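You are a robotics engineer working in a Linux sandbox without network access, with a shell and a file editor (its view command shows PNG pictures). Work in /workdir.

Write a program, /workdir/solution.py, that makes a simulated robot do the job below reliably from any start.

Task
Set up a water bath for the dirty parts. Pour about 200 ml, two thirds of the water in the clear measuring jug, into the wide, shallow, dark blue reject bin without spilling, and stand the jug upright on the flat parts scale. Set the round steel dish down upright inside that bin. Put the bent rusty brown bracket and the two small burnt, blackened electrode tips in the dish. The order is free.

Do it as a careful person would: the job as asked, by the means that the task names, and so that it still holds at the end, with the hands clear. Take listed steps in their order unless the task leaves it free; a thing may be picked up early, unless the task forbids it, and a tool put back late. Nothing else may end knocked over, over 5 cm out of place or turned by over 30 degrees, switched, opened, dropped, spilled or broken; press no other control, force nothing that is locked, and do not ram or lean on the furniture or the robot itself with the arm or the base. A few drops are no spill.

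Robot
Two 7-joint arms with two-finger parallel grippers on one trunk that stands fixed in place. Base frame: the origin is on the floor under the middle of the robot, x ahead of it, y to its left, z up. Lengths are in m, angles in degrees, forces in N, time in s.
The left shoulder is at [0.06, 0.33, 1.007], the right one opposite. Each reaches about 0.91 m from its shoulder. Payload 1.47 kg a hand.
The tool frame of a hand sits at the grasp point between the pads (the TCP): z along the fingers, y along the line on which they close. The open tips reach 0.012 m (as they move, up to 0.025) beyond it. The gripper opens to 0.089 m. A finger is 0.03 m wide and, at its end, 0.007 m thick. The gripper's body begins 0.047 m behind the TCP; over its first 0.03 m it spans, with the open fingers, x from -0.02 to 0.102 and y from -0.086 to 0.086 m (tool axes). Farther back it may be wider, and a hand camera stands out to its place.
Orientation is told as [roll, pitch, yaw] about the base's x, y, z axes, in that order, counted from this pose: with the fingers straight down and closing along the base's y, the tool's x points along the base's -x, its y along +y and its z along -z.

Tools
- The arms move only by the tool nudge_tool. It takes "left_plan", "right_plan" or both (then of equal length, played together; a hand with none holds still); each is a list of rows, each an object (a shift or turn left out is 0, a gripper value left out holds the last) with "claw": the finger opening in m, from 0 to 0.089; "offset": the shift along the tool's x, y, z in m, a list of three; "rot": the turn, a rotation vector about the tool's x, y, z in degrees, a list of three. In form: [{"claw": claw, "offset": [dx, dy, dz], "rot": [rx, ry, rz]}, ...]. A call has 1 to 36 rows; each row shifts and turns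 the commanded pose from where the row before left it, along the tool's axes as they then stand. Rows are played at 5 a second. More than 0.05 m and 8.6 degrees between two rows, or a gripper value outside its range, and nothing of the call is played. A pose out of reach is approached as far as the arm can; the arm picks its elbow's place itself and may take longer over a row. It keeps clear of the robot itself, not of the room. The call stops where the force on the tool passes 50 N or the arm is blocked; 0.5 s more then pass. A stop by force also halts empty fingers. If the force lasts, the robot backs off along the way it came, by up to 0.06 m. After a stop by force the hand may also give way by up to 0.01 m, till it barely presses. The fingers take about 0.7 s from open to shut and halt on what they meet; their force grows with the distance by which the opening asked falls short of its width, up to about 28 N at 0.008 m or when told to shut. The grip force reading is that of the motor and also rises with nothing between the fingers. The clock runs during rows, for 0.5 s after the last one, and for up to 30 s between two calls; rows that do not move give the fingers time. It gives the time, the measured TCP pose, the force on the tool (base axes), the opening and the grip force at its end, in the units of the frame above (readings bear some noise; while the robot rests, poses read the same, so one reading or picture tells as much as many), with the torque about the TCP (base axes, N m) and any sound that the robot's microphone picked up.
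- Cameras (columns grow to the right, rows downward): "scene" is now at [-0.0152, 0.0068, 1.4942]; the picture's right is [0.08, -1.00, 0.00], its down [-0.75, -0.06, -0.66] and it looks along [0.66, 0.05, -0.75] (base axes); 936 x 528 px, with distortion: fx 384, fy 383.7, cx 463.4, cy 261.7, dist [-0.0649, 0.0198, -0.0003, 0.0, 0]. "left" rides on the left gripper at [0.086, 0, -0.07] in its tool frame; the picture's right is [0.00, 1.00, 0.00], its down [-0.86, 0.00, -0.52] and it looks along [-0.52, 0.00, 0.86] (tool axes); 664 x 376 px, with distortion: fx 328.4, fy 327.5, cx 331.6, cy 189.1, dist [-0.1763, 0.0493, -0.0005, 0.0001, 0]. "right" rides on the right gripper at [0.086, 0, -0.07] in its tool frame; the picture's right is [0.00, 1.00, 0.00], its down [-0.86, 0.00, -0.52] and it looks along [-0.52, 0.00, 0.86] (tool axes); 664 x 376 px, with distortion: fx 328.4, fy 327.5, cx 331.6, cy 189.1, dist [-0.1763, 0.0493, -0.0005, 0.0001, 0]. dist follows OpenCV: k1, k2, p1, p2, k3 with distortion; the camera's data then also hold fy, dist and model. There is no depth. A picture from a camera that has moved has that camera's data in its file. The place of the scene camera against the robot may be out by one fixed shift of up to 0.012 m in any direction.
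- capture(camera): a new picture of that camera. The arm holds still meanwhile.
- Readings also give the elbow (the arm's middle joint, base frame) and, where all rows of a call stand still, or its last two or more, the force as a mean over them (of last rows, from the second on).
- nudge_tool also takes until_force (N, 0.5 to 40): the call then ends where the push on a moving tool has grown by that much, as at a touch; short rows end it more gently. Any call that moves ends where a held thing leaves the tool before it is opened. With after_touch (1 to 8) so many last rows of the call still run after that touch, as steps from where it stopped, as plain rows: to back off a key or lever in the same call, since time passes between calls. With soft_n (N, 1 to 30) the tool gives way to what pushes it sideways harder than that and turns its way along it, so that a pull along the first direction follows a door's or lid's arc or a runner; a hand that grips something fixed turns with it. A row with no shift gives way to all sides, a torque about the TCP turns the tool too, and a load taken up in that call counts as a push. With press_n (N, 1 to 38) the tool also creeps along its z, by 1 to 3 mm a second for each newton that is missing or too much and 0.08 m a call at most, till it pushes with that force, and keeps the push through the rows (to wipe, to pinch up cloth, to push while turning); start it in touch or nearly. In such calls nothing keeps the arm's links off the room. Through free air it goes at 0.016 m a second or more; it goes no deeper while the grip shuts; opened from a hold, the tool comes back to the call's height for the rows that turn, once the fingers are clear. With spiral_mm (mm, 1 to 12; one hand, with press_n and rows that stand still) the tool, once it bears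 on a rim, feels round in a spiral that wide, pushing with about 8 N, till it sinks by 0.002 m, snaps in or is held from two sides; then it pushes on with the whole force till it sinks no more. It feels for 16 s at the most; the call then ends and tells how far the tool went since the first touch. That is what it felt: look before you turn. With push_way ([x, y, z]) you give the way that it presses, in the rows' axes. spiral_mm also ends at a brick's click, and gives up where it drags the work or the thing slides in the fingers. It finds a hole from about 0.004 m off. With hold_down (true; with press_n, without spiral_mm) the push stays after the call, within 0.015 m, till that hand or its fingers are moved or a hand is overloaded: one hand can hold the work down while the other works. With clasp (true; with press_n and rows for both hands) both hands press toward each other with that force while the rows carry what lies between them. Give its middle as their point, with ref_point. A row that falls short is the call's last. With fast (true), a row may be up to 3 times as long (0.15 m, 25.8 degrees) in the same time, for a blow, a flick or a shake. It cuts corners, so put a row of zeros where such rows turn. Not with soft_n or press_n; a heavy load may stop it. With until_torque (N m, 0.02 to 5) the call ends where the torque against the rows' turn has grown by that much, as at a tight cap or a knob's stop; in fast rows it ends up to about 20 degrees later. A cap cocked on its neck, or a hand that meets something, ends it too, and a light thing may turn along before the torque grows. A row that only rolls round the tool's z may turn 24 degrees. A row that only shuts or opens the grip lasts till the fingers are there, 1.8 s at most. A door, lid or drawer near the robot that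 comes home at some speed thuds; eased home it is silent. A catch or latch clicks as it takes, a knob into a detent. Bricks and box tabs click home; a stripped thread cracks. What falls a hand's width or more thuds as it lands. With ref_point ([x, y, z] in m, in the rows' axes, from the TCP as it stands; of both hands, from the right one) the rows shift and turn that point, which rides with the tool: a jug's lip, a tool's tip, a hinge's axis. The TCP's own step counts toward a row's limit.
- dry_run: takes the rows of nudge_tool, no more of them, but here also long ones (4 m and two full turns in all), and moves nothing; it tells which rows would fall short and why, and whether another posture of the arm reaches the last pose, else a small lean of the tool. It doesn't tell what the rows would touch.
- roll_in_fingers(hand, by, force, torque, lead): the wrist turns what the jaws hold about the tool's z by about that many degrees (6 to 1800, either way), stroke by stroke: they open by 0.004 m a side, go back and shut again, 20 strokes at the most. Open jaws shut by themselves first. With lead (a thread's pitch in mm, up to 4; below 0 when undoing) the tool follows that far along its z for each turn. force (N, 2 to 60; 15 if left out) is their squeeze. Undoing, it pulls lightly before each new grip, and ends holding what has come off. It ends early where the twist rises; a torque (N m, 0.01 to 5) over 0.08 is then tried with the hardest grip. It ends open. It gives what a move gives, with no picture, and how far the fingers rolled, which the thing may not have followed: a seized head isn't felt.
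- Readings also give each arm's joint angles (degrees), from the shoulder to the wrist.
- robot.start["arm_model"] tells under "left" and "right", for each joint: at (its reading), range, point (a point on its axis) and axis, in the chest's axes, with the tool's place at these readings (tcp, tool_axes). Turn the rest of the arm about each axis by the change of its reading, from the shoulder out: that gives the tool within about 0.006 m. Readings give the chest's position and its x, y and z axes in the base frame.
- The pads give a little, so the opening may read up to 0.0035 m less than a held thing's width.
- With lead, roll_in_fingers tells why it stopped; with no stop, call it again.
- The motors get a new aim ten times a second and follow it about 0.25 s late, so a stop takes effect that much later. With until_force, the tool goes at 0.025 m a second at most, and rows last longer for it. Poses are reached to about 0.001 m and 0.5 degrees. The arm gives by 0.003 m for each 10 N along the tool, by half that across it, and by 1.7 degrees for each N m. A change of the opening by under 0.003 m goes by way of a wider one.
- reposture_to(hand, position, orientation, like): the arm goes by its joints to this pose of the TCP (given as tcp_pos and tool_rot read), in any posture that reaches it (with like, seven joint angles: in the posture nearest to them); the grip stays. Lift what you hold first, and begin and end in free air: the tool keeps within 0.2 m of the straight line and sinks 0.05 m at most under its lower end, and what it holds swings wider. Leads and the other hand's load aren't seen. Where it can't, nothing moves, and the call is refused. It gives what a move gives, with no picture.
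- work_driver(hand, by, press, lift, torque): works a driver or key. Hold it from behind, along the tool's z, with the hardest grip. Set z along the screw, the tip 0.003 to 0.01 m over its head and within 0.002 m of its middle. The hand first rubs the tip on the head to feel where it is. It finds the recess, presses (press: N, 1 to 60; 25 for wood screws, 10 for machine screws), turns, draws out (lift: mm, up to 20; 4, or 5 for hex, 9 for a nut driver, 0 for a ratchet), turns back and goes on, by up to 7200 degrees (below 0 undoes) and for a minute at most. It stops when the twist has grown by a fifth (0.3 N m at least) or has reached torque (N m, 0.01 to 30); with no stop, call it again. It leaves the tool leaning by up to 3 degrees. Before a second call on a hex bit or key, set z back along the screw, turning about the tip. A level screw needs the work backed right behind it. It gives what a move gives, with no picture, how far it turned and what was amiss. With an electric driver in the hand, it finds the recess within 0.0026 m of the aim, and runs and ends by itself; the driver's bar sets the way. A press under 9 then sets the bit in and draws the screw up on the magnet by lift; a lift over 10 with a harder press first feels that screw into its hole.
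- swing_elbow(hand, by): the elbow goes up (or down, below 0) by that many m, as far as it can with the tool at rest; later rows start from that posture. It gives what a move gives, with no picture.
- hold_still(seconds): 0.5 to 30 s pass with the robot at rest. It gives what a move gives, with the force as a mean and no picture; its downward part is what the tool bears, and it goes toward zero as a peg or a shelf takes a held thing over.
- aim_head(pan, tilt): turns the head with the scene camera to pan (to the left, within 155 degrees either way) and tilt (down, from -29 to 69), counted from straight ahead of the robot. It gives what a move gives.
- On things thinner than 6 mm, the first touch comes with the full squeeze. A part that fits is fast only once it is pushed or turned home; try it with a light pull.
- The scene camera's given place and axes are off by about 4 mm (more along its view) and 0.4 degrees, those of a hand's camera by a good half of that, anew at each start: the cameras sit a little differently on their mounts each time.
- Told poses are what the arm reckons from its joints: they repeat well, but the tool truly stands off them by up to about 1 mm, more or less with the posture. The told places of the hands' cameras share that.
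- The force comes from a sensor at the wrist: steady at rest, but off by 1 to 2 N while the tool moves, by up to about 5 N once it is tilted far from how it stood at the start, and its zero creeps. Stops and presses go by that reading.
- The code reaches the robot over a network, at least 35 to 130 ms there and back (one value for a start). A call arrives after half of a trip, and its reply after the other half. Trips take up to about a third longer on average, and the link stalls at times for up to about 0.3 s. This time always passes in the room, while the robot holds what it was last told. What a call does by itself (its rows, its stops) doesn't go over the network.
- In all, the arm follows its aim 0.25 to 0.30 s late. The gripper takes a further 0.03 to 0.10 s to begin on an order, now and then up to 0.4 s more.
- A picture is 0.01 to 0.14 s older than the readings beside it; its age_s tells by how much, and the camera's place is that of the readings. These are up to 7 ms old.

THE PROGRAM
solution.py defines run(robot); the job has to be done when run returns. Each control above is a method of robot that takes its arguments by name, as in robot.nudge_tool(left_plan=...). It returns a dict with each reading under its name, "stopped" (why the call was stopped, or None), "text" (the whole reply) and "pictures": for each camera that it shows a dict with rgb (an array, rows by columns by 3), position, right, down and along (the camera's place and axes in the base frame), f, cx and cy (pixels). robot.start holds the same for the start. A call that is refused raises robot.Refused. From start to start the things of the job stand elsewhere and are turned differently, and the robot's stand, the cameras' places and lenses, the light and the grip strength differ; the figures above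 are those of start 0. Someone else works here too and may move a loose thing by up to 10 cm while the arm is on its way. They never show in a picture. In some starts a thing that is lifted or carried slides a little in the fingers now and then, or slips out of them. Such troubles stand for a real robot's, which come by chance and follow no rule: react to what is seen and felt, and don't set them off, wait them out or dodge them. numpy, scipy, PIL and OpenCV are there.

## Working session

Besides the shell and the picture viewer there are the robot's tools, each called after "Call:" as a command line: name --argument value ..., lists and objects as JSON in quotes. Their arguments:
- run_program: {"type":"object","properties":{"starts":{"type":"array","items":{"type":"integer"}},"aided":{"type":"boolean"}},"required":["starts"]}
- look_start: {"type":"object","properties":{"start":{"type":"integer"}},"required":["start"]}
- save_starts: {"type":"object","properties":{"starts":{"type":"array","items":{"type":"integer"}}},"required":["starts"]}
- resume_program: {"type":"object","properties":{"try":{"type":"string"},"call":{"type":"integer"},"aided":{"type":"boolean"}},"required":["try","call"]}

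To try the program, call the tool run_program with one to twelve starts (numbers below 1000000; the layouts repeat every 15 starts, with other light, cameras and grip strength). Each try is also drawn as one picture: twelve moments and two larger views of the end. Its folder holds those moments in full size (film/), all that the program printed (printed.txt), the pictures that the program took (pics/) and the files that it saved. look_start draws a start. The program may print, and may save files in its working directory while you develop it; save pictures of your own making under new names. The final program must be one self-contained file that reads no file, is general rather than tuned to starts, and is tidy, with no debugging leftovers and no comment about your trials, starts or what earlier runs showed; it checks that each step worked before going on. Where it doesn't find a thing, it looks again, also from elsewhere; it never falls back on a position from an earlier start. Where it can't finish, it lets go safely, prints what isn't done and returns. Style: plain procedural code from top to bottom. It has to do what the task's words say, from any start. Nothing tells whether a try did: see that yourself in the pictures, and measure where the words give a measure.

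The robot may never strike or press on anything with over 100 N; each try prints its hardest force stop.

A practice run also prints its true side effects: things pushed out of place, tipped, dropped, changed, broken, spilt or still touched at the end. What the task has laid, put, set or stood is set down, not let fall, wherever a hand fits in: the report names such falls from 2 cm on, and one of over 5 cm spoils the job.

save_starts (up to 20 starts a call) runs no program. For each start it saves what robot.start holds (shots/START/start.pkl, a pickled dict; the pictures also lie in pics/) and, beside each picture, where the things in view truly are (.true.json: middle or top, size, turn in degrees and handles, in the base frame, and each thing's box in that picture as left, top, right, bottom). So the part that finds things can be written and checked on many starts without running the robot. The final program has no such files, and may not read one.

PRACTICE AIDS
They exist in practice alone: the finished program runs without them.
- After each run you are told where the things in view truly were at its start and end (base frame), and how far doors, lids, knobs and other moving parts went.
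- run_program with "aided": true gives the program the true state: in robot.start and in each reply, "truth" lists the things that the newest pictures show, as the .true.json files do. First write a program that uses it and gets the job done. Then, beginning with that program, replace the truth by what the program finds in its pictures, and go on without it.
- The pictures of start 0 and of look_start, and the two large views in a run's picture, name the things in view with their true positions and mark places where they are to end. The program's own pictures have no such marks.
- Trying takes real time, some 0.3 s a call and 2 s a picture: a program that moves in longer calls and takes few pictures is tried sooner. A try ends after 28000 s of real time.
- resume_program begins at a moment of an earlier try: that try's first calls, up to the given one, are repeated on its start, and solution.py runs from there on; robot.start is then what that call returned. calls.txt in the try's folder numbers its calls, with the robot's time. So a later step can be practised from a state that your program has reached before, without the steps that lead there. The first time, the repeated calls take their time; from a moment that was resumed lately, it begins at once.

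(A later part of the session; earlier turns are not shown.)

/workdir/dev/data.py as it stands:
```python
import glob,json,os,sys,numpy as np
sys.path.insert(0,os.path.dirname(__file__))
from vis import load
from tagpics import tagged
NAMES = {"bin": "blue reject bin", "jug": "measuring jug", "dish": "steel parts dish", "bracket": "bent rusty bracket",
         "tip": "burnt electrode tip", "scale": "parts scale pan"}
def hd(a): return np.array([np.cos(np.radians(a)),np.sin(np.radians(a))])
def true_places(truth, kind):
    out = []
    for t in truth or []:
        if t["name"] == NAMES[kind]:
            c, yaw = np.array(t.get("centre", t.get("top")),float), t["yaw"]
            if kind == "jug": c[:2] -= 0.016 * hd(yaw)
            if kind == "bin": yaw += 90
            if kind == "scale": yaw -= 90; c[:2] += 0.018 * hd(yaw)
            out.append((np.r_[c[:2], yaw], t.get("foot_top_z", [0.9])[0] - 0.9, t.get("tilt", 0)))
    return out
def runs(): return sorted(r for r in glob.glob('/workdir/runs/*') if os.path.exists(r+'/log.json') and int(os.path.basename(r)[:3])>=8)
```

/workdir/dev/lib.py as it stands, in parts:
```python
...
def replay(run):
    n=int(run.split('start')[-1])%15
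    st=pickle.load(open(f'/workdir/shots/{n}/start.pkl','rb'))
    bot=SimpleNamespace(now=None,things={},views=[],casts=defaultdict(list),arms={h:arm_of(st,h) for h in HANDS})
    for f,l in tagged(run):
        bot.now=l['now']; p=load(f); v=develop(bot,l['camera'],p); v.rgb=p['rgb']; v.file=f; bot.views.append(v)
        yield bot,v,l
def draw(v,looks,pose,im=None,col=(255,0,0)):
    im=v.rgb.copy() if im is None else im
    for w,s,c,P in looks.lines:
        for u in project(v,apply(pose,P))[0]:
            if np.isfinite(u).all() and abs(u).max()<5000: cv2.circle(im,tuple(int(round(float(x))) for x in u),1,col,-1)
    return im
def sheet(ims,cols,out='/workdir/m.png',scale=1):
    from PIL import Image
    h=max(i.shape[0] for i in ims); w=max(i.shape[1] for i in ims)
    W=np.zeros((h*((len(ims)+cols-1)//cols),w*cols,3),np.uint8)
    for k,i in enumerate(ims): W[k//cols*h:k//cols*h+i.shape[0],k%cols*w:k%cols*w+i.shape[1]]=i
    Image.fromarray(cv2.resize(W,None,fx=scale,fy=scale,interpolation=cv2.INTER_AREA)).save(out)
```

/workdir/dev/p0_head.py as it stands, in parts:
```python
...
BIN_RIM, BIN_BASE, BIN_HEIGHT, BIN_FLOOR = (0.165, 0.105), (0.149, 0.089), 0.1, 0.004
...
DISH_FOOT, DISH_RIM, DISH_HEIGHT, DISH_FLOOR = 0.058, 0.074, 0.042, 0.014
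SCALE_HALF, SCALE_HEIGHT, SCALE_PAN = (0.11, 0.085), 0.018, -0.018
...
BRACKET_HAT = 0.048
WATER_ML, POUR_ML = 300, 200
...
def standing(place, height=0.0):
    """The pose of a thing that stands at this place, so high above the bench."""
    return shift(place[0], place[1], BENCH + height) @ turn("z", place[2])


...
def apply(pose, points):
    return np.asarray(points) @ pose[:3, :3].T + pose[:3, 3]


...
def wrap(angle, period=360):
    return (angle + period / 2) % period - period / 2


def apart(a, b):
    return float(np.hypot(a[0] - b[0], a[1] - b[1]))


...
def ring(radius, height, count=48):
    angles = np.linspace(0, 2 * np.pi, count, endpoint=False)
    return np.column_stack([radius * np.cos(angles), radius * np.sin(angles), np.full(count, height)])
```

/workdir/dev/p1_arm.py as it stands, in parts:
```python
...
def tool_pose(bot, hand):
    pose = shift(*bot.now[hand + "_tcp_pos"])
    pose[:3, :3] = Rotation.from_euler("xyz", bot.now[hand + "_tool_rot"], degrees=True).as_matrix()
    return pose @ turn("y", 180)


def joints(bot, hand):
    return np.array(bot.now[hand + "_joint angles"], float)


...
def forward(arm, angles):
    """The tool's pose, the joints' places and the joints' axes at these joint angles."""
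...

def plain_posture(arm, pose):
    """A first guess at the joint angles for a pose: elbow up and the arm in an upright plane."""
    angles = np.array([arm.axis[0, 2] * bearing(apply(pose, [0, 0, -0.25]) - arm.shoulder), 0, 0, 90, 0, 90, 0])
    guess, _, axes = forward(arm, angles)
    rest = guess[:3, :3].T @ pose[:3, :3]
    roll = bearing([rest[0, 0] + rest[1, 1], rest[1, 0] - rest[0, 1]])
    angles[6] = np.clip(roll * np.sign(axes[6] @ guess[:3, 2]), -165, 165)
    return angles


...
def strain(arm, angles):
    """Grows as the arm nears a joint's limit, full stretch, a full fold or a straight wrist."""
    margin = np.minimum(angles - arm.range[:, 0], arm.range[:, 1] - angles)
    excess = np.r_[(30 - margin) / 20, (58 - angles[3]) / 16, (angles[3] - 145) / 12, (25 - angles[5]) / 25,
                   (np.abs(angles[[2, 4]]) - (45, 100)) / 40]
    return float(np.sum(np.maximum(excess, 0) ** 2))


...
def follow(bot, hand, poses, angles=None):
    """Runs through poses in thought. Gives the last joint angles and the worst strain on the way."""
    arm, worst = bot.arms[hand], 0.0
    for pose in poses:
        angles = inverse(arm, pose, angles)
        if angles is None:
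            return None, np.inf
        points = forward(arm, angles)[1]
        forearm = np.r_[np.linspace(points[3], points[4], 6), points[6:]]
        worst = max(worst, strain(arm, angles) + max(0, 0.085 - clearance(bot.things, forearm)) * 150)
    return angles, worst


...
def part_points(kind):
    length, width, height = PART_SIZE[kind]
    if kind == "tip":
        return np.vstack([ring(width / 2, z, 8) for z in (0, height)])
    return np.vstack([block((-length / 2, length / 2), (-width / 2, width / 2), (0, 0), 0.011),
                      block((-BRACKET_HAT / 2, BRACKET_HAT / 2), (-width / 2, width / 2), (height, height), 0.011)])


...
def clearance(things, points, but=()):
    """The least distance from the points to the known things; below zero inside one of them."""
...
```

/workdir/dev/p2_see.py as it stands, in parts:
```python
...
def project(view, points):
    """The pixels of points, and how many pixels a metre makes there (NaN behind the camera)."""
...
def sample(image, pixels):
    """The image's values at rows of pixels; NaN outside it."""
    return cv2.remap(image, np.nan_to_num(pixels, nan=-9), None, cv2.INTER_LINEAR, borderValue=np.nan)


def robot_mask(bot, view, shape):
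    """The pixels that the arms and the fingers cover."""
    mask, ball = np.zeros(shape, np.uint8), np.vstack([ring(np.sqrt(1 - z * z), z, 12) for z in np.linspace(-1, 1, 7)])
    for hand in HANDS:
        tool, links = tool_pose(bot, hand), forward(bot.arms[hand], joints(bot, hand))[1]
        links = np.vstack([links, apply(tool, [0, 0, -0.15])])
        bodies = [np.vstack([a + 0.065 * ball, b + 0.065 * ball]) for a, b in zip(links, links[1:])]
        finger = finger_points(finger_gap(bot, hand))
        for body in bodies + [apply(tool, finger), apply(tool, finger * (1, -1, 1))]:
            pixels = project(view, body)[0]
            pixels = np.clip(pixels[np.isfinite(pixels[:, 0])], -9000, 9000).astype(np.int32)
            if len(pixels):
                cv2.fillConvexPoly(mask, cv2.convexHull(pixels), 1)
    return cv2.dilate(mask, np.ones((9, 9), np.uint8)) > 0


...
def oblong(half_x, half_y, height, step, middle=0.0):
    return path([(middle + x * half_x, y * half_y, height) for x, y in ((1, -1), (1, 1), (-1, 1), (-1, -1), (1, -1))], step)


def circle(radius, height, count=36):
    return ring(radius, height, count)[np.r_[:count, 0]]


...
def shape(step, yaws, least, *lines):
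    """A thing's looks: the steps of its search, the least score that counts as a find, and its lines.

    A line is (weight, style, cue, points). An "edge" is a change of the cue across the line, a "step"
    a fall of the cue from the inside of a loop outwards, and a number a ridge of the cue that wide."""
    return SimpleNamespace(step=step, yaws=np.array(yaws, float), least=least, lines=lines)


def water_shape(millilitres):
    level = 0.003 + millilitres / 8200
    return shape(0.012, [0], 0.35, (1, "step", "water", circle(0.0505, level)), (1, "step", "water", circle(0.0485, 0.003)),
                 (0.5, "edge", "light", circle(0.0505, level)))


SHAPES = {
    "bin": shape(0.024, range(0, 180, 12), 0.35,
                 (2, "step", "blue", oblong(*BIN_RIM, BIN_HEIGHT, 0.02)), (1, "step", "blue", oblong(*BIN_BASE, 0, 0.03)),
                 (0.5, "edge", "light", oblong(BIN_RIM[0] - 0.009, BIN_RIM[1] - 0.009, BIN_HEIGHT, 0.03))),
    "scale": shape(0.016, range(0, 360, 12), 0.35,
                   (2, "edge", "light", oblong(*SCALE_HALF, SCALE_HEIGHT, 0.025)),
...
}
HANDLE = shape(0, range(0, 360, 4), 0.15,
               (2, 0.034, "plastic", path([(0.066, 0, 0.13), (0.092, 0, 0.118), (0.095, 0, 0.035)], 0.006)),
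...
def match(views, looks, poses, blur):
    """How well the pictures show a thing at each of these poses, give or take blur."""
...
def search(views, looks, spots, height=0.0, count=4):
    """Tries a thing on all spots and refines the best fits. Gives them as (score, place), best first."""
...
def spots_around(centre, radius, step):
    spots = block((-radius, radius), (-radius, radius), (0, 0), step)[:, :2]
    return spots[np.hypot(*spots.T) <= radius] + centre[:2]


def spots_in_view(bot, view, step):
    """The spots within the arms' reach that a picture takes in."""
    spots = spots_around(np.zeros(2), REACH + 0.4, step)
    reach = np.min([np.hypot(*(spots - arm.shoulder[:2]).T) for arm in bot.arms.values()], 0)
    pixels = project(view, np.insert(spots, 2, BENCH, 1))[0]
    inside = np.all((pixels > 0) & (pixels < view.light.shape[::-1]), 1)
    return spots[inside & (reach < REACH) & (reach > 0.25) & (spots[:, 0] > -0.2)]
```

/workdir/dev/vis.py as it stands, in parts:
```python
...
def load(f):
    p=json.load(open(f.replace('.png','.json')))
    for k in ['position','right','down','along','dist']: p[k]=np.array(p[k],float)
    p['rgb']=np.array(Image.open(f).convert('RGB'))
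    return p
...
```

View /workdir/m.png

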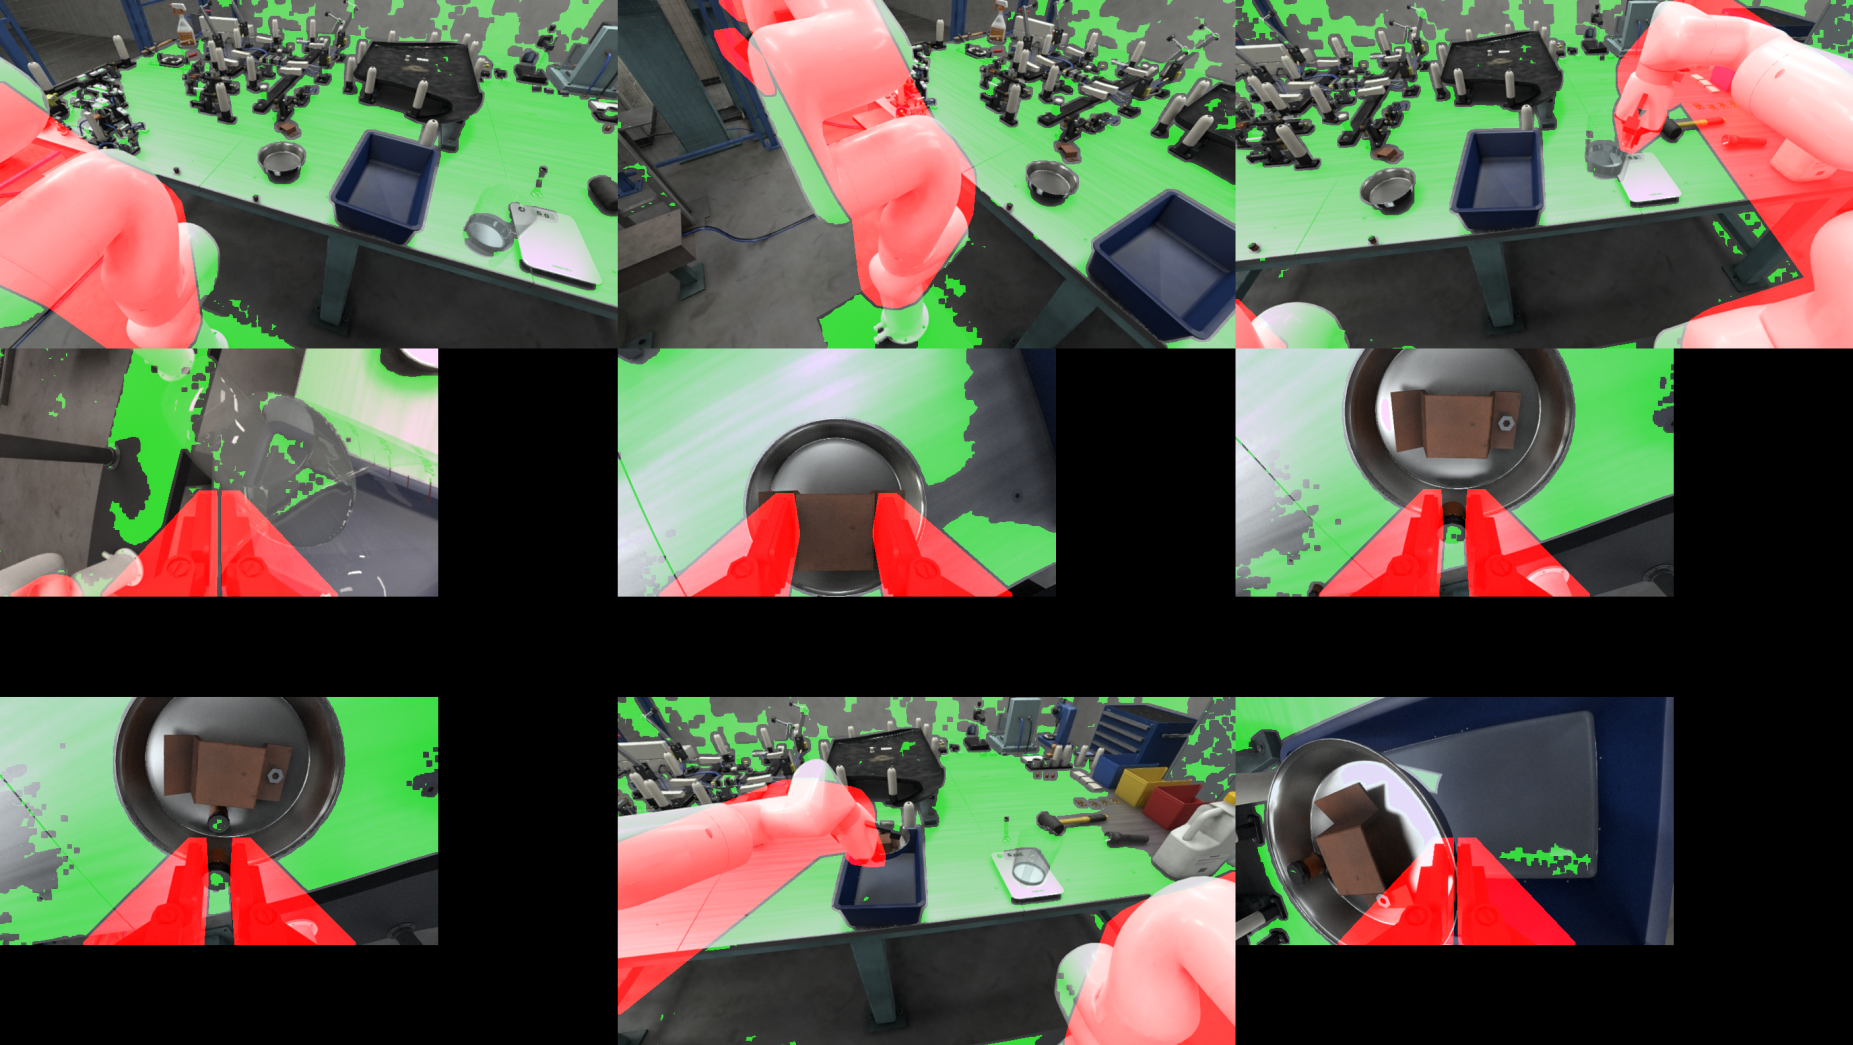

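```bash
cd /workdir; python3 - <<'EOF'
s=open('dev/p1_arm.py').read()
s=s.replace('''def plain_posture(arm, pose):''','''def backbone(arm, angles):
    """The corners of the arm's middle line, from the shoulder to the gripper's body."""
    pose, points, axes = forward(arm, angles)
    upper, lower = (points[k] + axes[k] * (axes[k] @ (points[3] - points[k])) for k in (2, 4))
    return np.array([points[0], upper, points[3], lower, points[5], points[6], apply(pose, [0, 0, -0.15])])


def plain_posture(arm, pose):''')
s=s.replace('''        points = forward(arm, angles)[1]
        forearm = np.r_[np.linspace(points[3], points[4], 6), points[6:]]
        worst = max(worst, strain(arm, angles) + max(0, 0.085 - clearance(bot.things, forearm)) * 150)
''','''        forearm = np.linspace(*backbone(arm, angles)[3:5], 8)
        worst = max(worst, strain(arm, angles) + max(0, 0.08 - clearance(bot.things, forearm)) * 150)
''')
s=s.replace('''        return np.vstack([ring(width / 2, z, 8) for z in (0, height)])''','''        return np.vstack([ring(width / 2, 0, 8), ring(width / 2, height, 8), [(0, 0, 0), (0, 0, height / 2)]])''')
open('dev/p1_arm.py','w').write(s)
s=open('dev/p2_see.py').read()
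s=s.replace('''        tool, links = tool_pose(bot, hand), forward(bot.arms[hand], joints(bot, hand))[1]
        links = np.vstack([links, apply(tool, [0, 0, -0.15])])
        bodies = [np.vstack([a + 0.065 * ball, b + 0.065 * ball]) for a, b in zip(links, links[1:])]
''','''        tool, corners = tool_pose(bot, hand), backbone(bot.arms[hand], joints(bot, hand))
        bodies = [np.vstack([a + 0.055 * ball, b + 0.055 * ball]) for a, b in zip(corners, corners[1:])]
''')
open('dev/p2_see.py','w').write(s)
EOF
cat > dev/t2.py <<'EOF'
# survey evaluation
from lib import *
import warnings; warnings.simplefilter('ignore')
kinds=sys.argv[1].split(','); R=defaultdict(list); TT=defaultdict(float)
for run in runs():
    if len(sys.argv)>2 and not any(a in run for a in sys.argv[2:]): continue
    for k,(bot,v,l) in enumerate(replay(run)):
        if l['tag']!='survey': break
        for kind in kinds:
            t=time.time(); looks=SHAPES[kind]
            fits=search([v],looks,spots_in_view(bot,v,looks.step),count=8 if kind=='tip' else 4); TT[kind]+=time.time()-t
            tr=true_places(l['truth'],kind); false=[(s,p) for s,p in fits if all(apart(p,t[0])>0.03 for t in tr)]
            out=[]
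            for t in tr:
                m=[(s,p) for s,p in fits if apart(p,t[0])<=0.03]
                u=project(v,np.r_[t[0][:2],0.91])[0]; H,W=v.light.shape
                if not(12<u[0]<W-12 and 12<u[1]<H-12) or v.hidden[int(u[1]),int(u[0])]: continue
                out.append(f"{m[0][0]:.2f}/{apart(m[0][1],t[0])*1000:.0f}mm"+(f"/{wrap(m[0][1][2]-t[0][2],360 if kind=='scale' else 180):.0f}" if len(looks.yaws)>1 else '') if m else 'MISS')
            R[kind].append(f"{run[-2:].strip('t')}.{k}:"+','.join(out)+(f" F{false[0][0]:.2f}" if false else ''))
for kind in kinds: print(kind,f'{TT[kind]/len(R[kind]):.1f}s',' | '.join(R[kind]))
EOF
cd dev; (python3 t2.py bin,scale,jug > /tmp/a.txt &  python3 t2.py dish,bracket,tip > /tmp/b.txt; wait); cat /tmp/a.txt /tmp/b.txt
```

```text
bin 0.5s 3.0:0.45/12mm/-0 F0.26 | 3.1:0.42/10mm/0 F0.26 | 3.2: F0.32 | 13.0:0.40/23mm/-1 F0.24 | 13.1:0.42/21mm/-0 F0.23 | 13.2:0.40/21mm/0 F0.30 | 15.0:0.40/7mm/-0 F0.26 | 15.1:0.39/9mm/-1 F0.26 | 15.2:0.42/10mm/-1 F0.35 | 16.0: F0.24 | 16.1:0.42/12mm/-1 F0.26 | 16.2:0.42/7mm/-1 F0.27 | 17.0:0.39/13mm/0 F0.26 | 17.1:0.43/15mm/0 F0.30 | 17.2:0.43/13mm/-0 F0.31 | 19.0:0.37/12mm/-0 F0.27 | 19.1:0.43/20mm/-0 F0.32 | 19.2:0.39/23mm/-0 F0.29 | 20.0:0.45/5mm/0 F0.27 | 20.1:0.41/3mm/0 F0.21 | 20.2:0.40/3mm/0 F0.27 | 21.0:0.43/12mm/-2 F0.28 | 21.1:0.45/10mm/-2 F0.26 | 21.2:0.42/6mm/-1 F0.29
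scale 1.1s 3.0:0.63/14mm/1 F0.44 | 3.1:0.45/17mm/-6 F0.47 | 3.2: F0.36 | 13.0:0.73/24mm/0 F0.47 | 13.1:0.35/8mm/17 F0.66 | 13.2: F0.27 | 15.0:0.73/2mm/-1 F0.47 | 15.1:0.63/5mm/-2 F0.47 | 15.2: F0.36 | 16.0:0.81/14mm/-1 F0.36 | 16.1:0.82/13mm/-2 F0.35 | 16.2:0.76/12mm/0 F0.34 | 17.0:0.81/3mm/0 F0.45 | 17.1:0.77/4mm/-1 F0.39 | 17.2: F0.45 | 19.0:0.79/13mm/-1 F0.45 | 19.1:0.79/16mm/-1 F0.43 | 19.2: F0.42 | 20.0:0.77/2mm/-2 F0.46 | 20.1:0.74/1mm/-2 F0.47 | 20.2: F0.45 | 21.0:0.78/19mm/-2 F0.41 | 21.1:0.79/16mm/-1 F0.31 | 21.2: F0.36
jug 0.1s 3.0:0.47/7mm F0.24 | 3.1:MISS F0.26 | 3.2: F0.26 | 13.0:0.51/19mm F0.30 | 13.1:0.49/22mm F0.28 | 13.2: F0.25 | 15.0:0.50/11mm F0.24 | 15.1:0.45/14mm F0.20 | 15.2: F0.25 | 16.0:0.38/15mm F0.23 | 16.1:0.47/14mm F0.26 | 16.2:0.48/9mm F0.26 | 17.0:0.48/3mm F0.34 | 17.1:0.45/4mm F0.31 | 17.2: F0.34 | 19.0:0.46/15mm F0.29 | 19.1:0.47/18mm F0.32 | 19.2:0.38/18mm F0.32 | 20.0:0.57/10mm F0.21 | 20.1:0.53/7mm F0.25 | 20.2: F0.29 | 21.0:0.54/7mm F0.22 | 21.1:0.49/8mm F0.21 | 21.2: F0.26
dish 0.3s 3.0:0.59/5mm F0.38 | 3.1:0.61/5mm F0.38 | 3.2:0.62/5mm F0.37 | 13.0:0.63/22mm F0.36 | 13.1:0.71/15mm F0.38 | 13.2:0.69/16mm F0.39 | 15.0:0.62/8mm F0.39 | 15.1:0.54/12mm F0.37 | 15.2:0.63/14mm F0.33 | 16.0: F0.25 | 16.1: F0.29 | 16.2: F0.31 | 17.0:0.57/6mm F0.38 | 17.1:0.55/10mm F0.42 | 17.2:0.58/8mm F0.40 | 19.0:0.62/6mm F0.34 | 19.1:0.58/13mm F0.39 | 19.2:0.59/14mm F0.37 | 20.0:0.65/15mm F0.39 | 20.1:0.61/12mm F0.46 | 20.2:0.61/7mm F0.40 | 21.0:0.64/7mm F0.39 | 21.1:0.65/6mm F0.40 | 21.2:0.69/8mm F0.37
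bracket 0.4s 3.0:0.66/3mm/2 F0.33 | 3.1:0.69/5mm/0 F0.43 | 3.2:0.69/9mm/-1 F0.24 | 13.0:0.53/19mm/-3 F0.40 | 13.1:0.55/20mm/-3 F0.41 | 13.2:0.52/23mm/-8 F0.34 | 15.0:0.42/9mm/13 F0.19 | 15.1:0.53/9mm/6 F0.45 | 15.2:0.55/10mm/6 F0.39 | 16.0: F0.00 | 16.1: F0.00 | 16.2: F0.08 | 17.0:0.60/9mm/-7 F0.39 | 17.1:0.65/17mm/-7 F0.33 | 17.2:0.58/14mm/-7 F0.31 | 19.0:0.71/26mm/2 | 19.1:0.69/20mm/-1 F0.43 | 19.2:0.70/26mm/-1 F0.25 | 20.0:0.47/23mm/-18 F0.54 | 20.1:0.52/19mm/-16 F0.39 | 20.2:0.50/17mm/-19 F0.27 | 21.0:0.34/11mm/18 F0.35 | 21.1:0.54/10mm/8 F0.38 | 21.2:0.54/9mm/6 F0.33
tip 0.4s 3.0:0.71/7mm F0.53 | 3.1:0.77/8mm,0.74/9mm F0.64 | 3.2:0.74/8mm,0.77/7mm F0.59 | 13.0:0.58/21mm F0.55 | 13.1:0.74/16mm,0.75/16mm F0.74 | 13.2:0.65/16mm,0.77/14mm F0.64 | 15.0:0.70/4mm,0.72/4mm F0.57 | 15.1:0.74/10mm,0.74/4mm F0.71 | 15.2:0.71/8mm,0.73/7mm F0.59 | 16.0: F0.43 | 16.1: F0.46 | 16.2: F0.58 | 17.0:MISS,0.61/3mm F0.55 | 17.1:MISS,0.72/10mm F0.61 | 17.2:0.65/10mm,0.68/12mm F0.54 | 19.0:0.51/16mm F0.54 | 19.1:0.75/12mm,0.67/12mm F0.62 | 19.2:0.75/15mm F0.54 | 20.0:0.73/14mm F0.56 | 20.1:0.79/9mm,0.73/12mm F0.59 | 20.2:0.80/7mm F0.58 | 21.0: F0.56 | 21.1:0.67/10mm,0.73/13mm F0.68 | 21.2:0.72/13mm F0.53
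```

```bash
cd /workdir/dev; cat > cache.py <<'EOF'
from lib import *
out=[]
for run in runs():
    for k,(bot,v,l) in enumerate(replay(run)):
        if l['camera']!='scene':
            for n in('light','red','blue'): setattr(v,n,getattr(v,n).astype(np.float16))
            v.bench=None; v.rgb=None; v.run=run.split('/')[-1]; v.k=k; v.l=l; out.append(v)
    bot.views.clear()
pickle.dump(out,open('/tmp/views.pkl','wb')); print(len(out))
EOF
python3 cache.py
cat >> lib.py <<'EOF'
def cached():
    for v in pickle.load(open('/tmp/views.pkl','rb')):
        for n in('light','red','blue'): setattr(v,n,getattr(v,n).astype(np.float32))
        yield v
def share_seen(v,looks,pose):
    P=np.vstack([l[3] for l in looks.lines]); im=v.light.copy(); im[v.hidden]=np.nan
    return np.isfinite(sample(im,project(v,apply(pose,P)[None])[0])).mean()
EOF
cat > t3.py <<'EOF'
# scan the size of outlines at the true pose
from lib import *
import warnings; warnings.simplefilter('ignore')
V=[v for v in cached() if v.l['tag'] in('view','jug hover','dish hover','part hover')]
def items(kind,before=None):
    out=[]
    for v in V:
        if before and v.k>before: continue
        for pl,h,t in true_places(v.l['truth'],kind):
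            if h<0.003 and t<3 and share_seen(v,SHAPES[kind],standing(pl))>0.7 and np.linalg.norm(v.position-standing(pl)[:3,3])<0.45:
                s,p=search([v],SHAPES[kind],spots_around(pl,0.011,0.005),count=1)[0]
                if apart(p,pl)<0.008: out.append((v,standing(p)))
    return out[::max(1,len(out)//10)]
def scan(it,name,style,cue,f,A,B):
    M=np.array([[np.mean([match([v],shape(0,[0],0,(1,style,cue,f(a,b))),P[None],0.001)[0] for v,P in it]) for b in B] for a in A])
    i,j=np.unravel_index(M.argmax(),M.shape); print(name,len(it),f'best {A[i]:.4f} {B[j]:.4f} {M.max():.2f}', 'row',M[i].round(2),'col',M[:,j].round(2))
ar=np.arange
it=items('bin')
scan(it,'bin rim','step','blue',lambda d,z:oblong(0.165+d,0.105+d,z,0.02),ar(-0.006,0.0061,0.002),[0.092,0.096,0.1])
scan(it,'bin inner rim','edge','light',lambda d,z:oblong(0.165+d,0.105+d,z,0.02),ar(-0.016,-0.003,0.002),[0.1])
scan(it,'bin floor','edge','light',lambda d,z:oblong(0.149+d,0.089+d,z,0.02),ar(-0.012,0.007,0.002),[0.004])
scan(it,'bin base','step','blue',lambda d,z:oblong(0.149+d,0.089+d,z,0.02),ar(-0.012,0.009,0.003),[0.0])
it=items('scale')
scan(it,'scale','edge','light',lambda a,b:oblong(a,b,0.018,0.02),ar(0.106,0.1145,0.002),ar(0.081,0.0895,0.002))
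scan(it,'lcd x','step','display',lambda a,b:oblong(a,0.029,0.018,0.01,b),ar(0.009,0.016,0.0015),ar(0.083,0.092,0.002))
scan(it,'lcd y','step','display',lambda a,b:oblong(0.012,a,0.018,0.01,0.087)+(0,b,0),ar(0.025,0.034,0.002),ar(-0.004,0.0041,0.002))
it=items('jug',8)
scan(it,'water top','step','water',lambda r,z:circle(r,z),ar(0.048,0.056,0.0015),ar(0.032,0.048,0.004))
scan(it,'water foot','step','water',lambda r,z:circle(r,z),ar(0.045,0.053,0.0015),[0,0.004,0.008])
scan(it,'rim','step','plastic',lambda r,z:circle(r,z),ar(0.056,0.064,0.0015),[0.141,0.145,0.149])
it=items('dish')
scan(it,'dish rim','edge','light',lambda r,z:circle(r,z),ar(0.07,0.079,0.001),[0.04,0.042])
scan(it,'dish rim','step','steel',lambda r,z:circle(r,z),ar(0.07,0.079,0.001),[0.04,0.042])
scan(it,'dish floor','edge','light',lambda r,z:circle(r,z),ar(0.056,0.067,0.0015),[0.001,0.005,0.009])
EOF
python3 t3.py
```

```text
228
bin rim 6 best 0.0020 0.0960 0.45 row [0.33 0.45 0.38] col [0.11 0.07 0.11 0.25 0.45 0.32 0.12]
bin inner rim 6 best -0.0100 0.1000 0.51 row [0.51] col [0.1  0.27 0.45 0.51 0.42 0.31 0.43]
bin floor 6 best -0.0060 0.0040 0.55 row [0.55] col [0.2  0.36 0.46 0.55 0.54 0.42 0.41 0.45 0.53 0.49]
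bin base 6 best -0.0030 0.0000 0.03 row [0.03] col [-0.04 -0.17 -0.09  0.03 -0.03 -0.16 -0.13]
scale 13 best 0.1080 0.0830 0.62 row [0.46 0.62 0.59 0.43 0.37] col [0.5  0.62 0.59 0.46 0.47]
lcd x 13 best 0.0120 0.0870 0.79 row [0.31 0.64 0.79 0.61 0.31] col [0.41 0.68 0.79 0.72 0.47]
lcd y 13 best 0.0290 0.0000 0.79 row [0.67 0.78 0.79 0.66 0.55] col [0.53 0.67 0.79 0.78 0.67]
water top 12 best 0.0525 0.0400 0.71 row [0.39 0.67 0.71 0.48] col [-0.01  0.33  0.67  0.71  0.48  0.21]
water foot 12 best 0.0480 0.0040 0.18 row [0.16 0.18 0.17] col [0.12 0.16 0.18 0.16 0.15 0.12]
rim 12 best 0.0620 0.1410 0.23 row [0.23 0.08 0.09] col [-0.    0.    0.07  0.22  0.23  0.19]
dish rim 17 best 0.0740 0.0420 0.67 row [0.63 0.67] col [0.47 0.51 0.55 0.63 0.67 0.62 0.5  0.4  0.27]
dish rim 17 best 0.0750 0.0420 0.43 row [0.39 0.43] col [0.01 0.07 0.17 0.29 0.4  0.43 0.41 0.33 0.24]
dish floor 17 best 0.0620 0.0090 0.63 row [0.54 0.58 0.63] col [0.15 0.29 0.44 0.54 0.63 0.62 0.6  0.46]
```

```bash
cd /workdir/dev; python3 - <<'EOF'
s=open('p2_see.py').read()
a=s.index("def water_shape"); b=s.index("HANDLE = shape")
s=s[:a]+'''def jug_shape(millilitres):
    level = 0.003 + millilitres / 8300
    return shape(0.012, [0], 0.3,
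                 (2, "step", "water", circle(0.05 + level / 20, level)), (1, "step", "water", circle(0.048, 0.003)),
                 (1, "edge", "light", circle(0.05 + level / 20, level)), (1, "step", "plastic", circle(0.061, 0.142)))


SHAPES = {
    "bin": shape(0.024, range(0, 180, 12), 0.35,
                 (2, "step", "blue", oblong(0.167, 0.107, 0.096, 0.02)),
                 (1, "edge", "light", oblong(0.155, 0.095, BIN_HEIGHT, 0.025)),
                 (1, "edge", "light", oblong(0.143, 0.083, BIN_FLOOR, 0.025))),
    "scale": shape(0.016, range(0, 360, 12), 0.35,
                   (2, "edge", "light", oblong(0.109, 0.084, SCALE_HEIGHT, 0.025)),
                   (1, "step", "steel", oblong(0.109, 0.084, SCALE_HEIGHT, 0.04)),
                   (1, "step", "display", oblong(0.012, 0.029, SCALE_HEIGHT, 0.015, 0.087))),
    "jug": jug_shape(WATER_ML),
    "dish": shape(0.008, [0], 0.35,
                  (2, "edge", "light", circle(DISH_RIM, DISH_HEIGHT)), (1, "step", "steel", circle(0.075, DISH_HEIGHT)),
                  (1, "edge", "light", circle(0.0625, 0.009))),
    "bracket": shape(0.01, range(0, 180, 20), 0.35,
                     (2, "step", "rust", oblong(0.045, 0.022, 0.002, 0.012)),
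                     (1, "step", "rust", oblong(BRACKET_HAT / 2, 0.022, 0.022, 0.016))),
    "tip": shape(0.004, [0], 0.35,
                 (2, "step", "dark", circle(0.009, 0.018, 12)), (1, "step", "dark", circle(0.008, 0.001, 12)),
                 (1, "step", "copper", circle(0.008, 0.001, 12))),
}
'''+s[b:]
open('p2_see.py','w').write(s)
EOF
cat > t4.py <<'EOF'
# local search on hand views
from lib import *
import warnings; warnings.simplefilter('ignore')
rng=np.random.default_rng(0)
TAGS={'bin':('view','jug ready','dish over bin'),'scale':('view','jug over scale'),'jug':('view','jug hover'),'dish':('view','dish hover','part over dish','part laid'),
      'bracket':('view','part hover','part over dish','part laid'),'tip':('view','part hover','part over dish','part laid')}
R=defaultdict(list)
for v in cached():
    for kind in sys.argv[1].split(','):
        if v.l['tag'] not in TAGS[kind]: continue
        tr=true_places(v.l['truth'],kind)
        for pl,h,t in tr:
            if h>0.03 or (t>10 and kind!='tip'): continue
            looks=SHAPES[kind] if kind!='jug' or h<0.01 else jug_shape(100)
            sh=share_seen(v,looks,standing(pl,h))
            if sh<(0.55 if v.l['tag'] in('view','part laid') or kind in('tip','bracket') else 0.1): continue
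            fits=search([v],looks,spots_around(pl[:2]+rng.uniform(-.03,.03,2),0.12,looks.step),h)
            m=[(s,p) for s,p in fits if apart(p,pl)<=0.012]; f=[(s,p) for s,p in fits if all(apart(p,x[0])>0.012 for x in tr)]
            per=360 if kind=='scale' else 180
            R[kind,v.l['tag'],h>0.003].append((m[0][0] if m else 0,apart(m[0][1],pl)*1000 if m else np.nan,abs(wrap(m[0][1][2]-pl[2],per)) if m and len(looks.yaws)>1 else 0,f[0][0] if f else 0,f"{v.run[-2:]}.{v.k}",sh))
for k,r in sorted(R.items()):
    a=np.array([x[:4] for x in r])
    print(k,len(r),'score',np.percentile(a[:,0],[0,10,50]).round(2),'mm',np.nanpercentile(a[:,1],[50,90,100]).round(1),'deg',a[:,2].max().round(1),'false',np.percentile(a[:,3],[50,90,100]).round(2),
      'bad:',[f"{x[4]} {x[0]:.2f}<{x[3]:.2f} s{x[5]:.1f}" for x in r if x[0]<x[3]+0.04][:7])
EOF
(python3 t4.py bin,scale,jug > /tmp/a.txt &  python3 t4.py dish,bracket,tip > /tmp/b.txt; wait); cat /tmp/a.txt /tmp/b.txt
```

```text
('bin', 'dish over bin', False) 7 score [0. 0. 0.] mm [ 7.5  9.7 10.3] deg 3.4 false [0.29 0.34 0.36] bad: ['15.35 0.00<0.30 s0.6', '16.25 0.00<0.28 s0.6', '17.37 0.00<0.36 s0.7', '19.37 0.00<0.26 s0.6', '20.37 0.37<0.33 s0.7']
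('bin', 'jug ready', False) 8 score [0.   0.   0.08] mm [ 7.4  9.6 10.3] deg 2.2 false [0.21 0.25 0.26] bad: ['t3.12 0.00<0.18 s0.4', '13.12 0.00<0.22 s0.4', '16.12 0.00<0.25 s0.3', '17.12 0.00<0.20 s0.3', '20.12 0.16<0.16 s0.3', '21.12 0.28<0.26 s0.4']
('bin', 'view', False) 29 score [0.   0.   0.49] mm [ 7.6 10.8 11.9] deg 2.2 false [0.38 0.49 0.53] bad: ['t3.5 0.00<0.39 s0.8', '13.4 0.00<0.53 s0.9', '13.5 0.00<0.42 s0.8', '17.38 0.00<0.51 s0.7', '19.4 0.00<0.52 s0.9', '19.32 0.00<0.49 s0.9', '19.38 0.00<0.44 s0.7']
('jug', 'jug hover', False) 8 score [0.5  0.55 0.6 ] mm [1.9 4.4 4.7] deg 0.0 false [0.15 0.18 0.18] bad: []
('jug', 'view', False) 21 score [0.43 0.44 0.57] mm [3.5 7.1 8.5] deg 0.0 false [0.18 0.22 0.23] bad: []
('jug', 'view', True) 12 score [0.   0.19 0.55] mm [ 2.2  7.3 11.4] deg 0.0 false [0.13 0.24 0.37] bad: ['15.30 0.18<0.37 s0.8', '21.30 0.00<0.25 s0.6']
('scale', 'jug over scale', False) 8 score [0.41 0.5  0.61] mm [2.3 4.4 4.5] deg 0.8 false [0.28 0.32 0.34] bad: []
('scale', 'view', False) 34 score [0.49 0.52 0.62] mm [3.1 6.2 8. ] deg 1.5 false [0.28 0.36 0.41] bad: []
('bracket', 'part hover', False) 9 score [0.51 0.56 0.6 ] mm [2.  5.2 9. ] deg 1.8 false [0.43 0.56 0.62] bad: []
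('bracket', 'part hover', True) 1 score [0.31 0.31 0.31] mm [6.2 6.2 6.2] deg 59.5 false [0.34 0.34 0.34] bad: ['21.26 0.31<0.34 s0.6']
('bracket', 'part laid', True) 9 score [0.41 0.52 0.6 ] mm [2.  4.  4.7] deg 2.0 false [0.42 0.5  0.5 ] bad: []
('bracket', 'part over dish', True) 5 score [0.43 0.49 0.62] mm [2.6 4.  4.5] deg 1.0 false [0.33 0.43 0.49] bad: []
('bracket', 'view', False) 17 score [0.   0.   0.53] mm [2.7 5.8 7.7] deg 4.8 false [0.4  0.53 0.63] bad: ['t3.4 0.00<0.39 s0.7', '13.5 0.00<0.47 s0.6', '15.5 0.00<0.35 s0.6', '16.20 0.34<0.38 s0.6']
('bracket', 'view', True) 12 score [0.37 0.41 0.57] mm [1.3 2.8 3.1] deg 3.0 false [0.42 0.52 0.54] bad: ['20.22 0.37<0.34 s0.6']
('dish', 'dish hover', False) 7 score [0.58 0.58 0.64] mm [3.5 5.1 5.6] deg 0.0 false [0.31 0.37 0.39] bad: []
('dish', 'part laid', False) 14 score [0.5  0.55 0.68] mm [2.3 4.2 5. ] deg 0.0 false [0.28 0.32 0.35] bad: []
('dish', 'part over dish', False) 15 score [0.53 0.54 0.65] mm [2.4 4.1 5.9] deg 0.0 false [0.28 0.32 0.36] bad: []
('dish', 'view', False) 22 score [0.4  0.55 0.66] mm [ 2.   7.3 11.5] deg 0.0 false [0.33 0.39 0.54] bad: []
('dish', 'view', True) 7 score [0.7  0.73 0.78] mm [1.9 3.1 4.5] deg 0.0 false [0.37 0.42 0.45] bad: []
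('tip', 'part hover', False) 14 score [0.67 0.77 0.8 ] mm [1.8 2.7 6.5] deg 0.0 false [0.32 0.52 0.54] bad: []
('tip', 'part hover', True) 1 score [0.47 0.47 0.47] mm [8. 8. 8.] deg 0.0 false [0.56 0.56 0.56] bad: ['15.28 0.47<0.56 s1.0']
('tip', 'part laid', False) 3 score [0.7  0.72 0.83] mm [1.7 2.5 2.7] deg 0.0 false [0.44 0.54 0.57] bad: []
('tip', 'part laid', True) 13 score [0.   0.   0.59] mm [ 4.8  8.9 10.4] deg 0.0 false [0.55 0.69 0.71] bad: ['t3.28 0.59<0.55 s1.0', '15.26 0.00<0.71 s1.0', '17.26 0.56<0.56 s1.0', '17.31 0.00<0.58 s1.0', '17.31 0.60<0.58 s1.0', '19.31 0.00<0.46 s1.0', '20.26 0.55<0.52 s1.0']
('tip', 'part over dish', False) 5 score [0.52 0.61 0.82] mm [1.8 3.6 3.8] deg 0.0 false [0.44 0.52 0.58] bad: []
('tip', 'part over dish', True) 3 score [0.   0.11 0.56] mm [3.4 4.5 4.7] deg 0.0 false [0.51 0.57 0.59] bad: ['17.30 0.00<0.47 s1.0', '20.30 0.56<0.59 s1.0']
('tip', 'view', False) 35 score [0.   0.62 0.74] mm [ 2.4  8.5 10.9] deg 0.0 false [0.52 0.65 0.78] bad: ['15.31 0.61<0.77 s0.8', '17.22 0.00<0.78 s1.0', '20.5 0.42<0.53 s1.0', '21.4 0.60<0.67 s1.0']
('tip', 'view', True) 21 score [0.  0.  0.6] mm [ 2.5  6.9 10.8] deg 0.0 false [0.58 0.64 0.79] bad: ['t3.35 0.59<0.56 s1.0', '15.30 0.57<0.53 s1.0', '15.31 0.60<0.79 s1.0', '17.33 0.00<0.59 s1.0', '17.38 0.00<0.53 s1.0', '17.38 0.00<0.53 s1.0', '19.38 0.57<0.63 s1.0']
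```

```bash
cd /workdir/dev; cat > t5.py <<'EOF'
from lib import *
import warnings; warnings.simplefilter('ignore')
kind=sys.argv[1]; want=sys.argv[2:]; ims=[]
for v in cached():
    if f"{v.run[-2:]}.{v.k}" in want:
        v.rgb=load(v.file)['rgb']; looks=SHAPES[kind]; im=v.rgb.copy()
        for pl,h,t in true_places(v.l['truth'],kind):
            fits=search([v],looks,spots_around(pl[:2],0.12,looks.step),h)
            draw(v,looks,standing(pl,h),im,(0,255,0)); draw(v,looks,standing(fits[0][1],h),im,(255,0,0))
            print(v.run,v.k,v.l['tag'],[(round(s,2),(apply(np.linalg.inv(standing(pl)),np.r_[p[:2],0.9])[:2]*1000).round(),round(wrap(p[2]-pl[2],180))) for s,p in fits[:3]], match([v],looks,standing(pl,h)[None],0.002))
        ims.append(im)
sheet(ims,3)
EOF
python3 t5.py bin 13.4 19.4 17.38 17.37 17.12 15.4
```

```text
009_start13 4 view [(np.float64(0.53), array([  9., -10.]), 0), (np.float64(0.33), array([ 32., -10.]), 1), (np.float64(0.31), array([-64., -10.]), -1)] [0.215]
010_start15 4 view [(np.float64(0.6), array([-0., -4.]), 0), (np.float64(0.44), array([-55.,  -4.]), 0), (np.float64(0.38), array([50., -4.]), 0)] [0.414]
010_start17 12 jug ready [(np.float64(0.2), array([-8., -4.]), 2), (np.float64(0.16), array([-52.,   7.]), 9), (np.float64(0.15), array([36., 21.]), 10)] [0.101]
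010_start17 37 dish over bin [(np.float64(0.36), array([9., 9.]), 0), (np.float64(0.26), array([74.,  7.]), 0), (np.float64(0.24), array([ 73., -74.]), -87)] [0.123]
010_start17 38 view [(np.float64(0.48), array([-6., 11.]), 0), (np.float64(0.36), array([46., 11.]), 1), (np.float64(0.33), array([-74., -49.]), -89)] [0.187]
010_start19 4 view [(np.float64(0.52), array([-10.,  -8.]), 0), (np.float64(0.37), array([-71.,  51.]), 90), (np.float64(0.32), array([74.,  5.]), 0)] [0.25]
```

View /workdir/m.png

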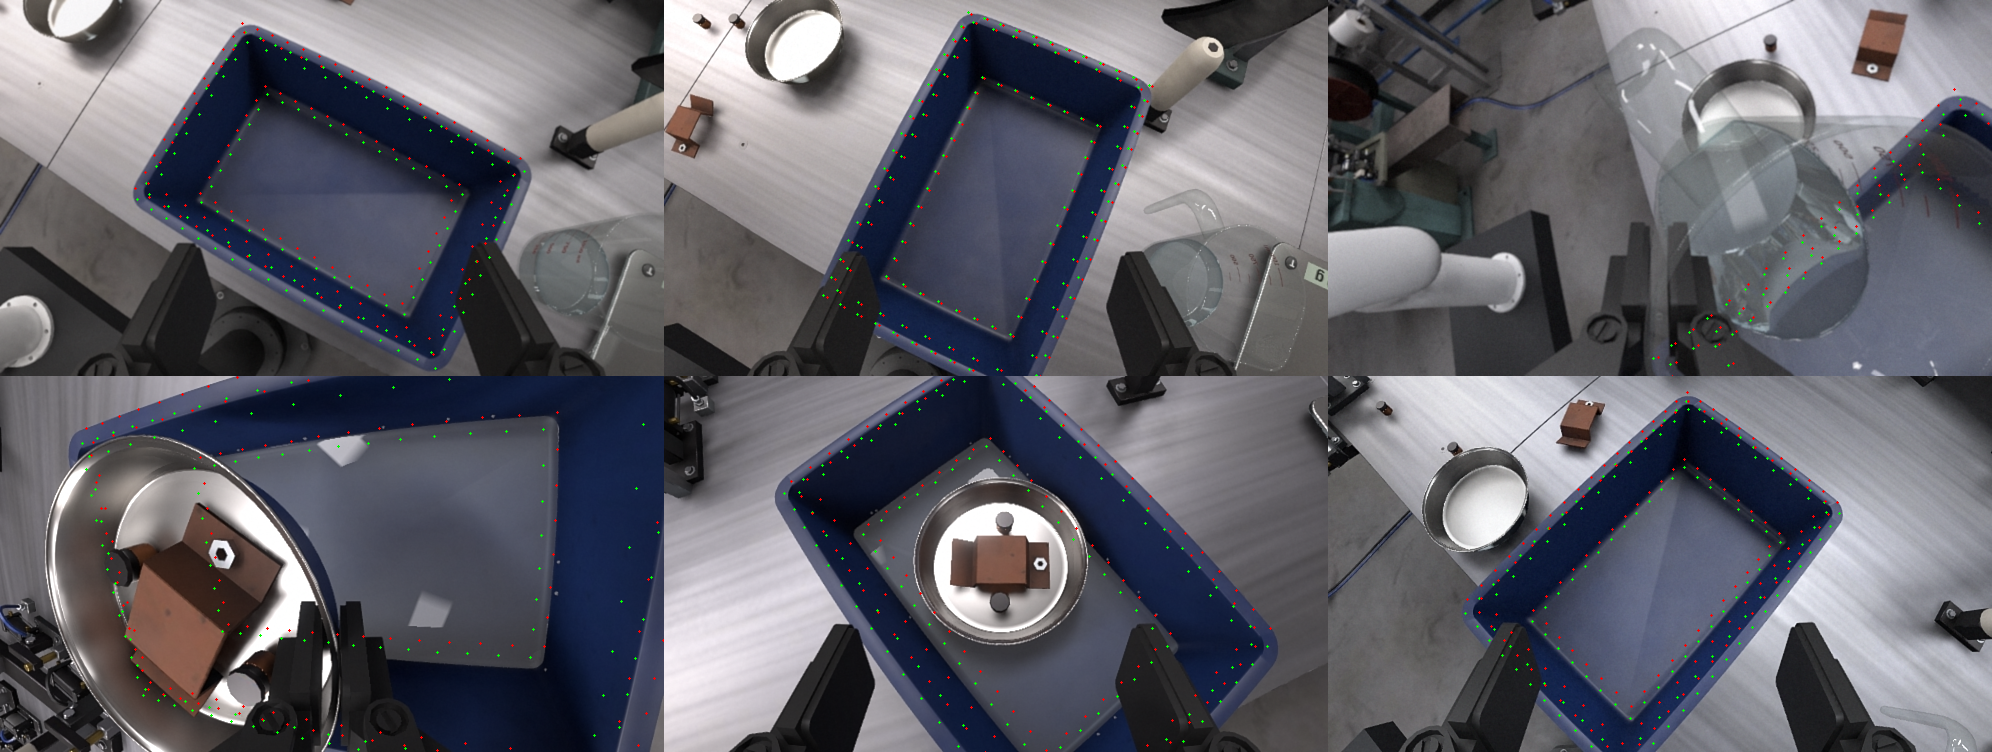

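```bash
cd /workdir/dev; cat > t3b.py <<'EOF'
exec(open('t3.py').read().split("it=items('bin')")[0])
V=[v for v in cached() if v.l['tag'] in('view','dish over bin')]
def tr(f): return [(v,standing(pl)) for v in V if f(v) for pl,h,t in true_places(v.l['truth'],'bin') if share_seen(v,SHAPES['bin'],standing(pl))>0.55]
it=tr(lambda v:v.k<8); it2=tr(lambda v:v.k>20)
scan(it+it2,'bin rim','step','blue',lambda d,z:oblong(0.165+d,0.105+d,z,0.02),ar(0.004,0.0161,0.0015),[0.092,0.096,0.1])
scan(it+it2,'bin inner rim','edge','light',lambda d,z:oblong(0.165+d,0.105+d,z,0.02),ar(-0.006,0.007,0.0015),[0.1])
scan(it,'bin floor','edge','light',lambda d,z:oblong(0.149+d,0.089+d,z,0.02),ar(-0.004,0.011,0.0015),[0.004])
scan(it2,'bin floor wet','edge','light',lambda d,z:oblong(0.149+d,0.089+d,z,0.02),ar(-0.004,0.011,0.0015),[0.004])
EOF
python3 t3b.py
```

```text
bin rim 35 best 0.0115 0.0920 0.28 row [0.28 0.23 0.13] col [0.1  0.11 0.16 0.22 0.27 0.28 0.25 0.16 0.1 ]
bin inner rim 35 best -0.0030 0.1000 0.62 row [0.62] col [0.45 0.57 0.62 0.58 0.53 0.46 0.43 0.43 0.43]
bin floor 15 best -0.0010 0.0040 0.64 row [0.64] col [0.53 0.58 0.64 0.61 0.52 0.47 0.41 0.34 0.28 0.23]
bin floor wet 20 best 0.0005 0.0040 0.67 row [0.67] col [0.39 0.51 0.6  0.67 0.67 0.56 0.38 0.25 0.22 0.19]
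```

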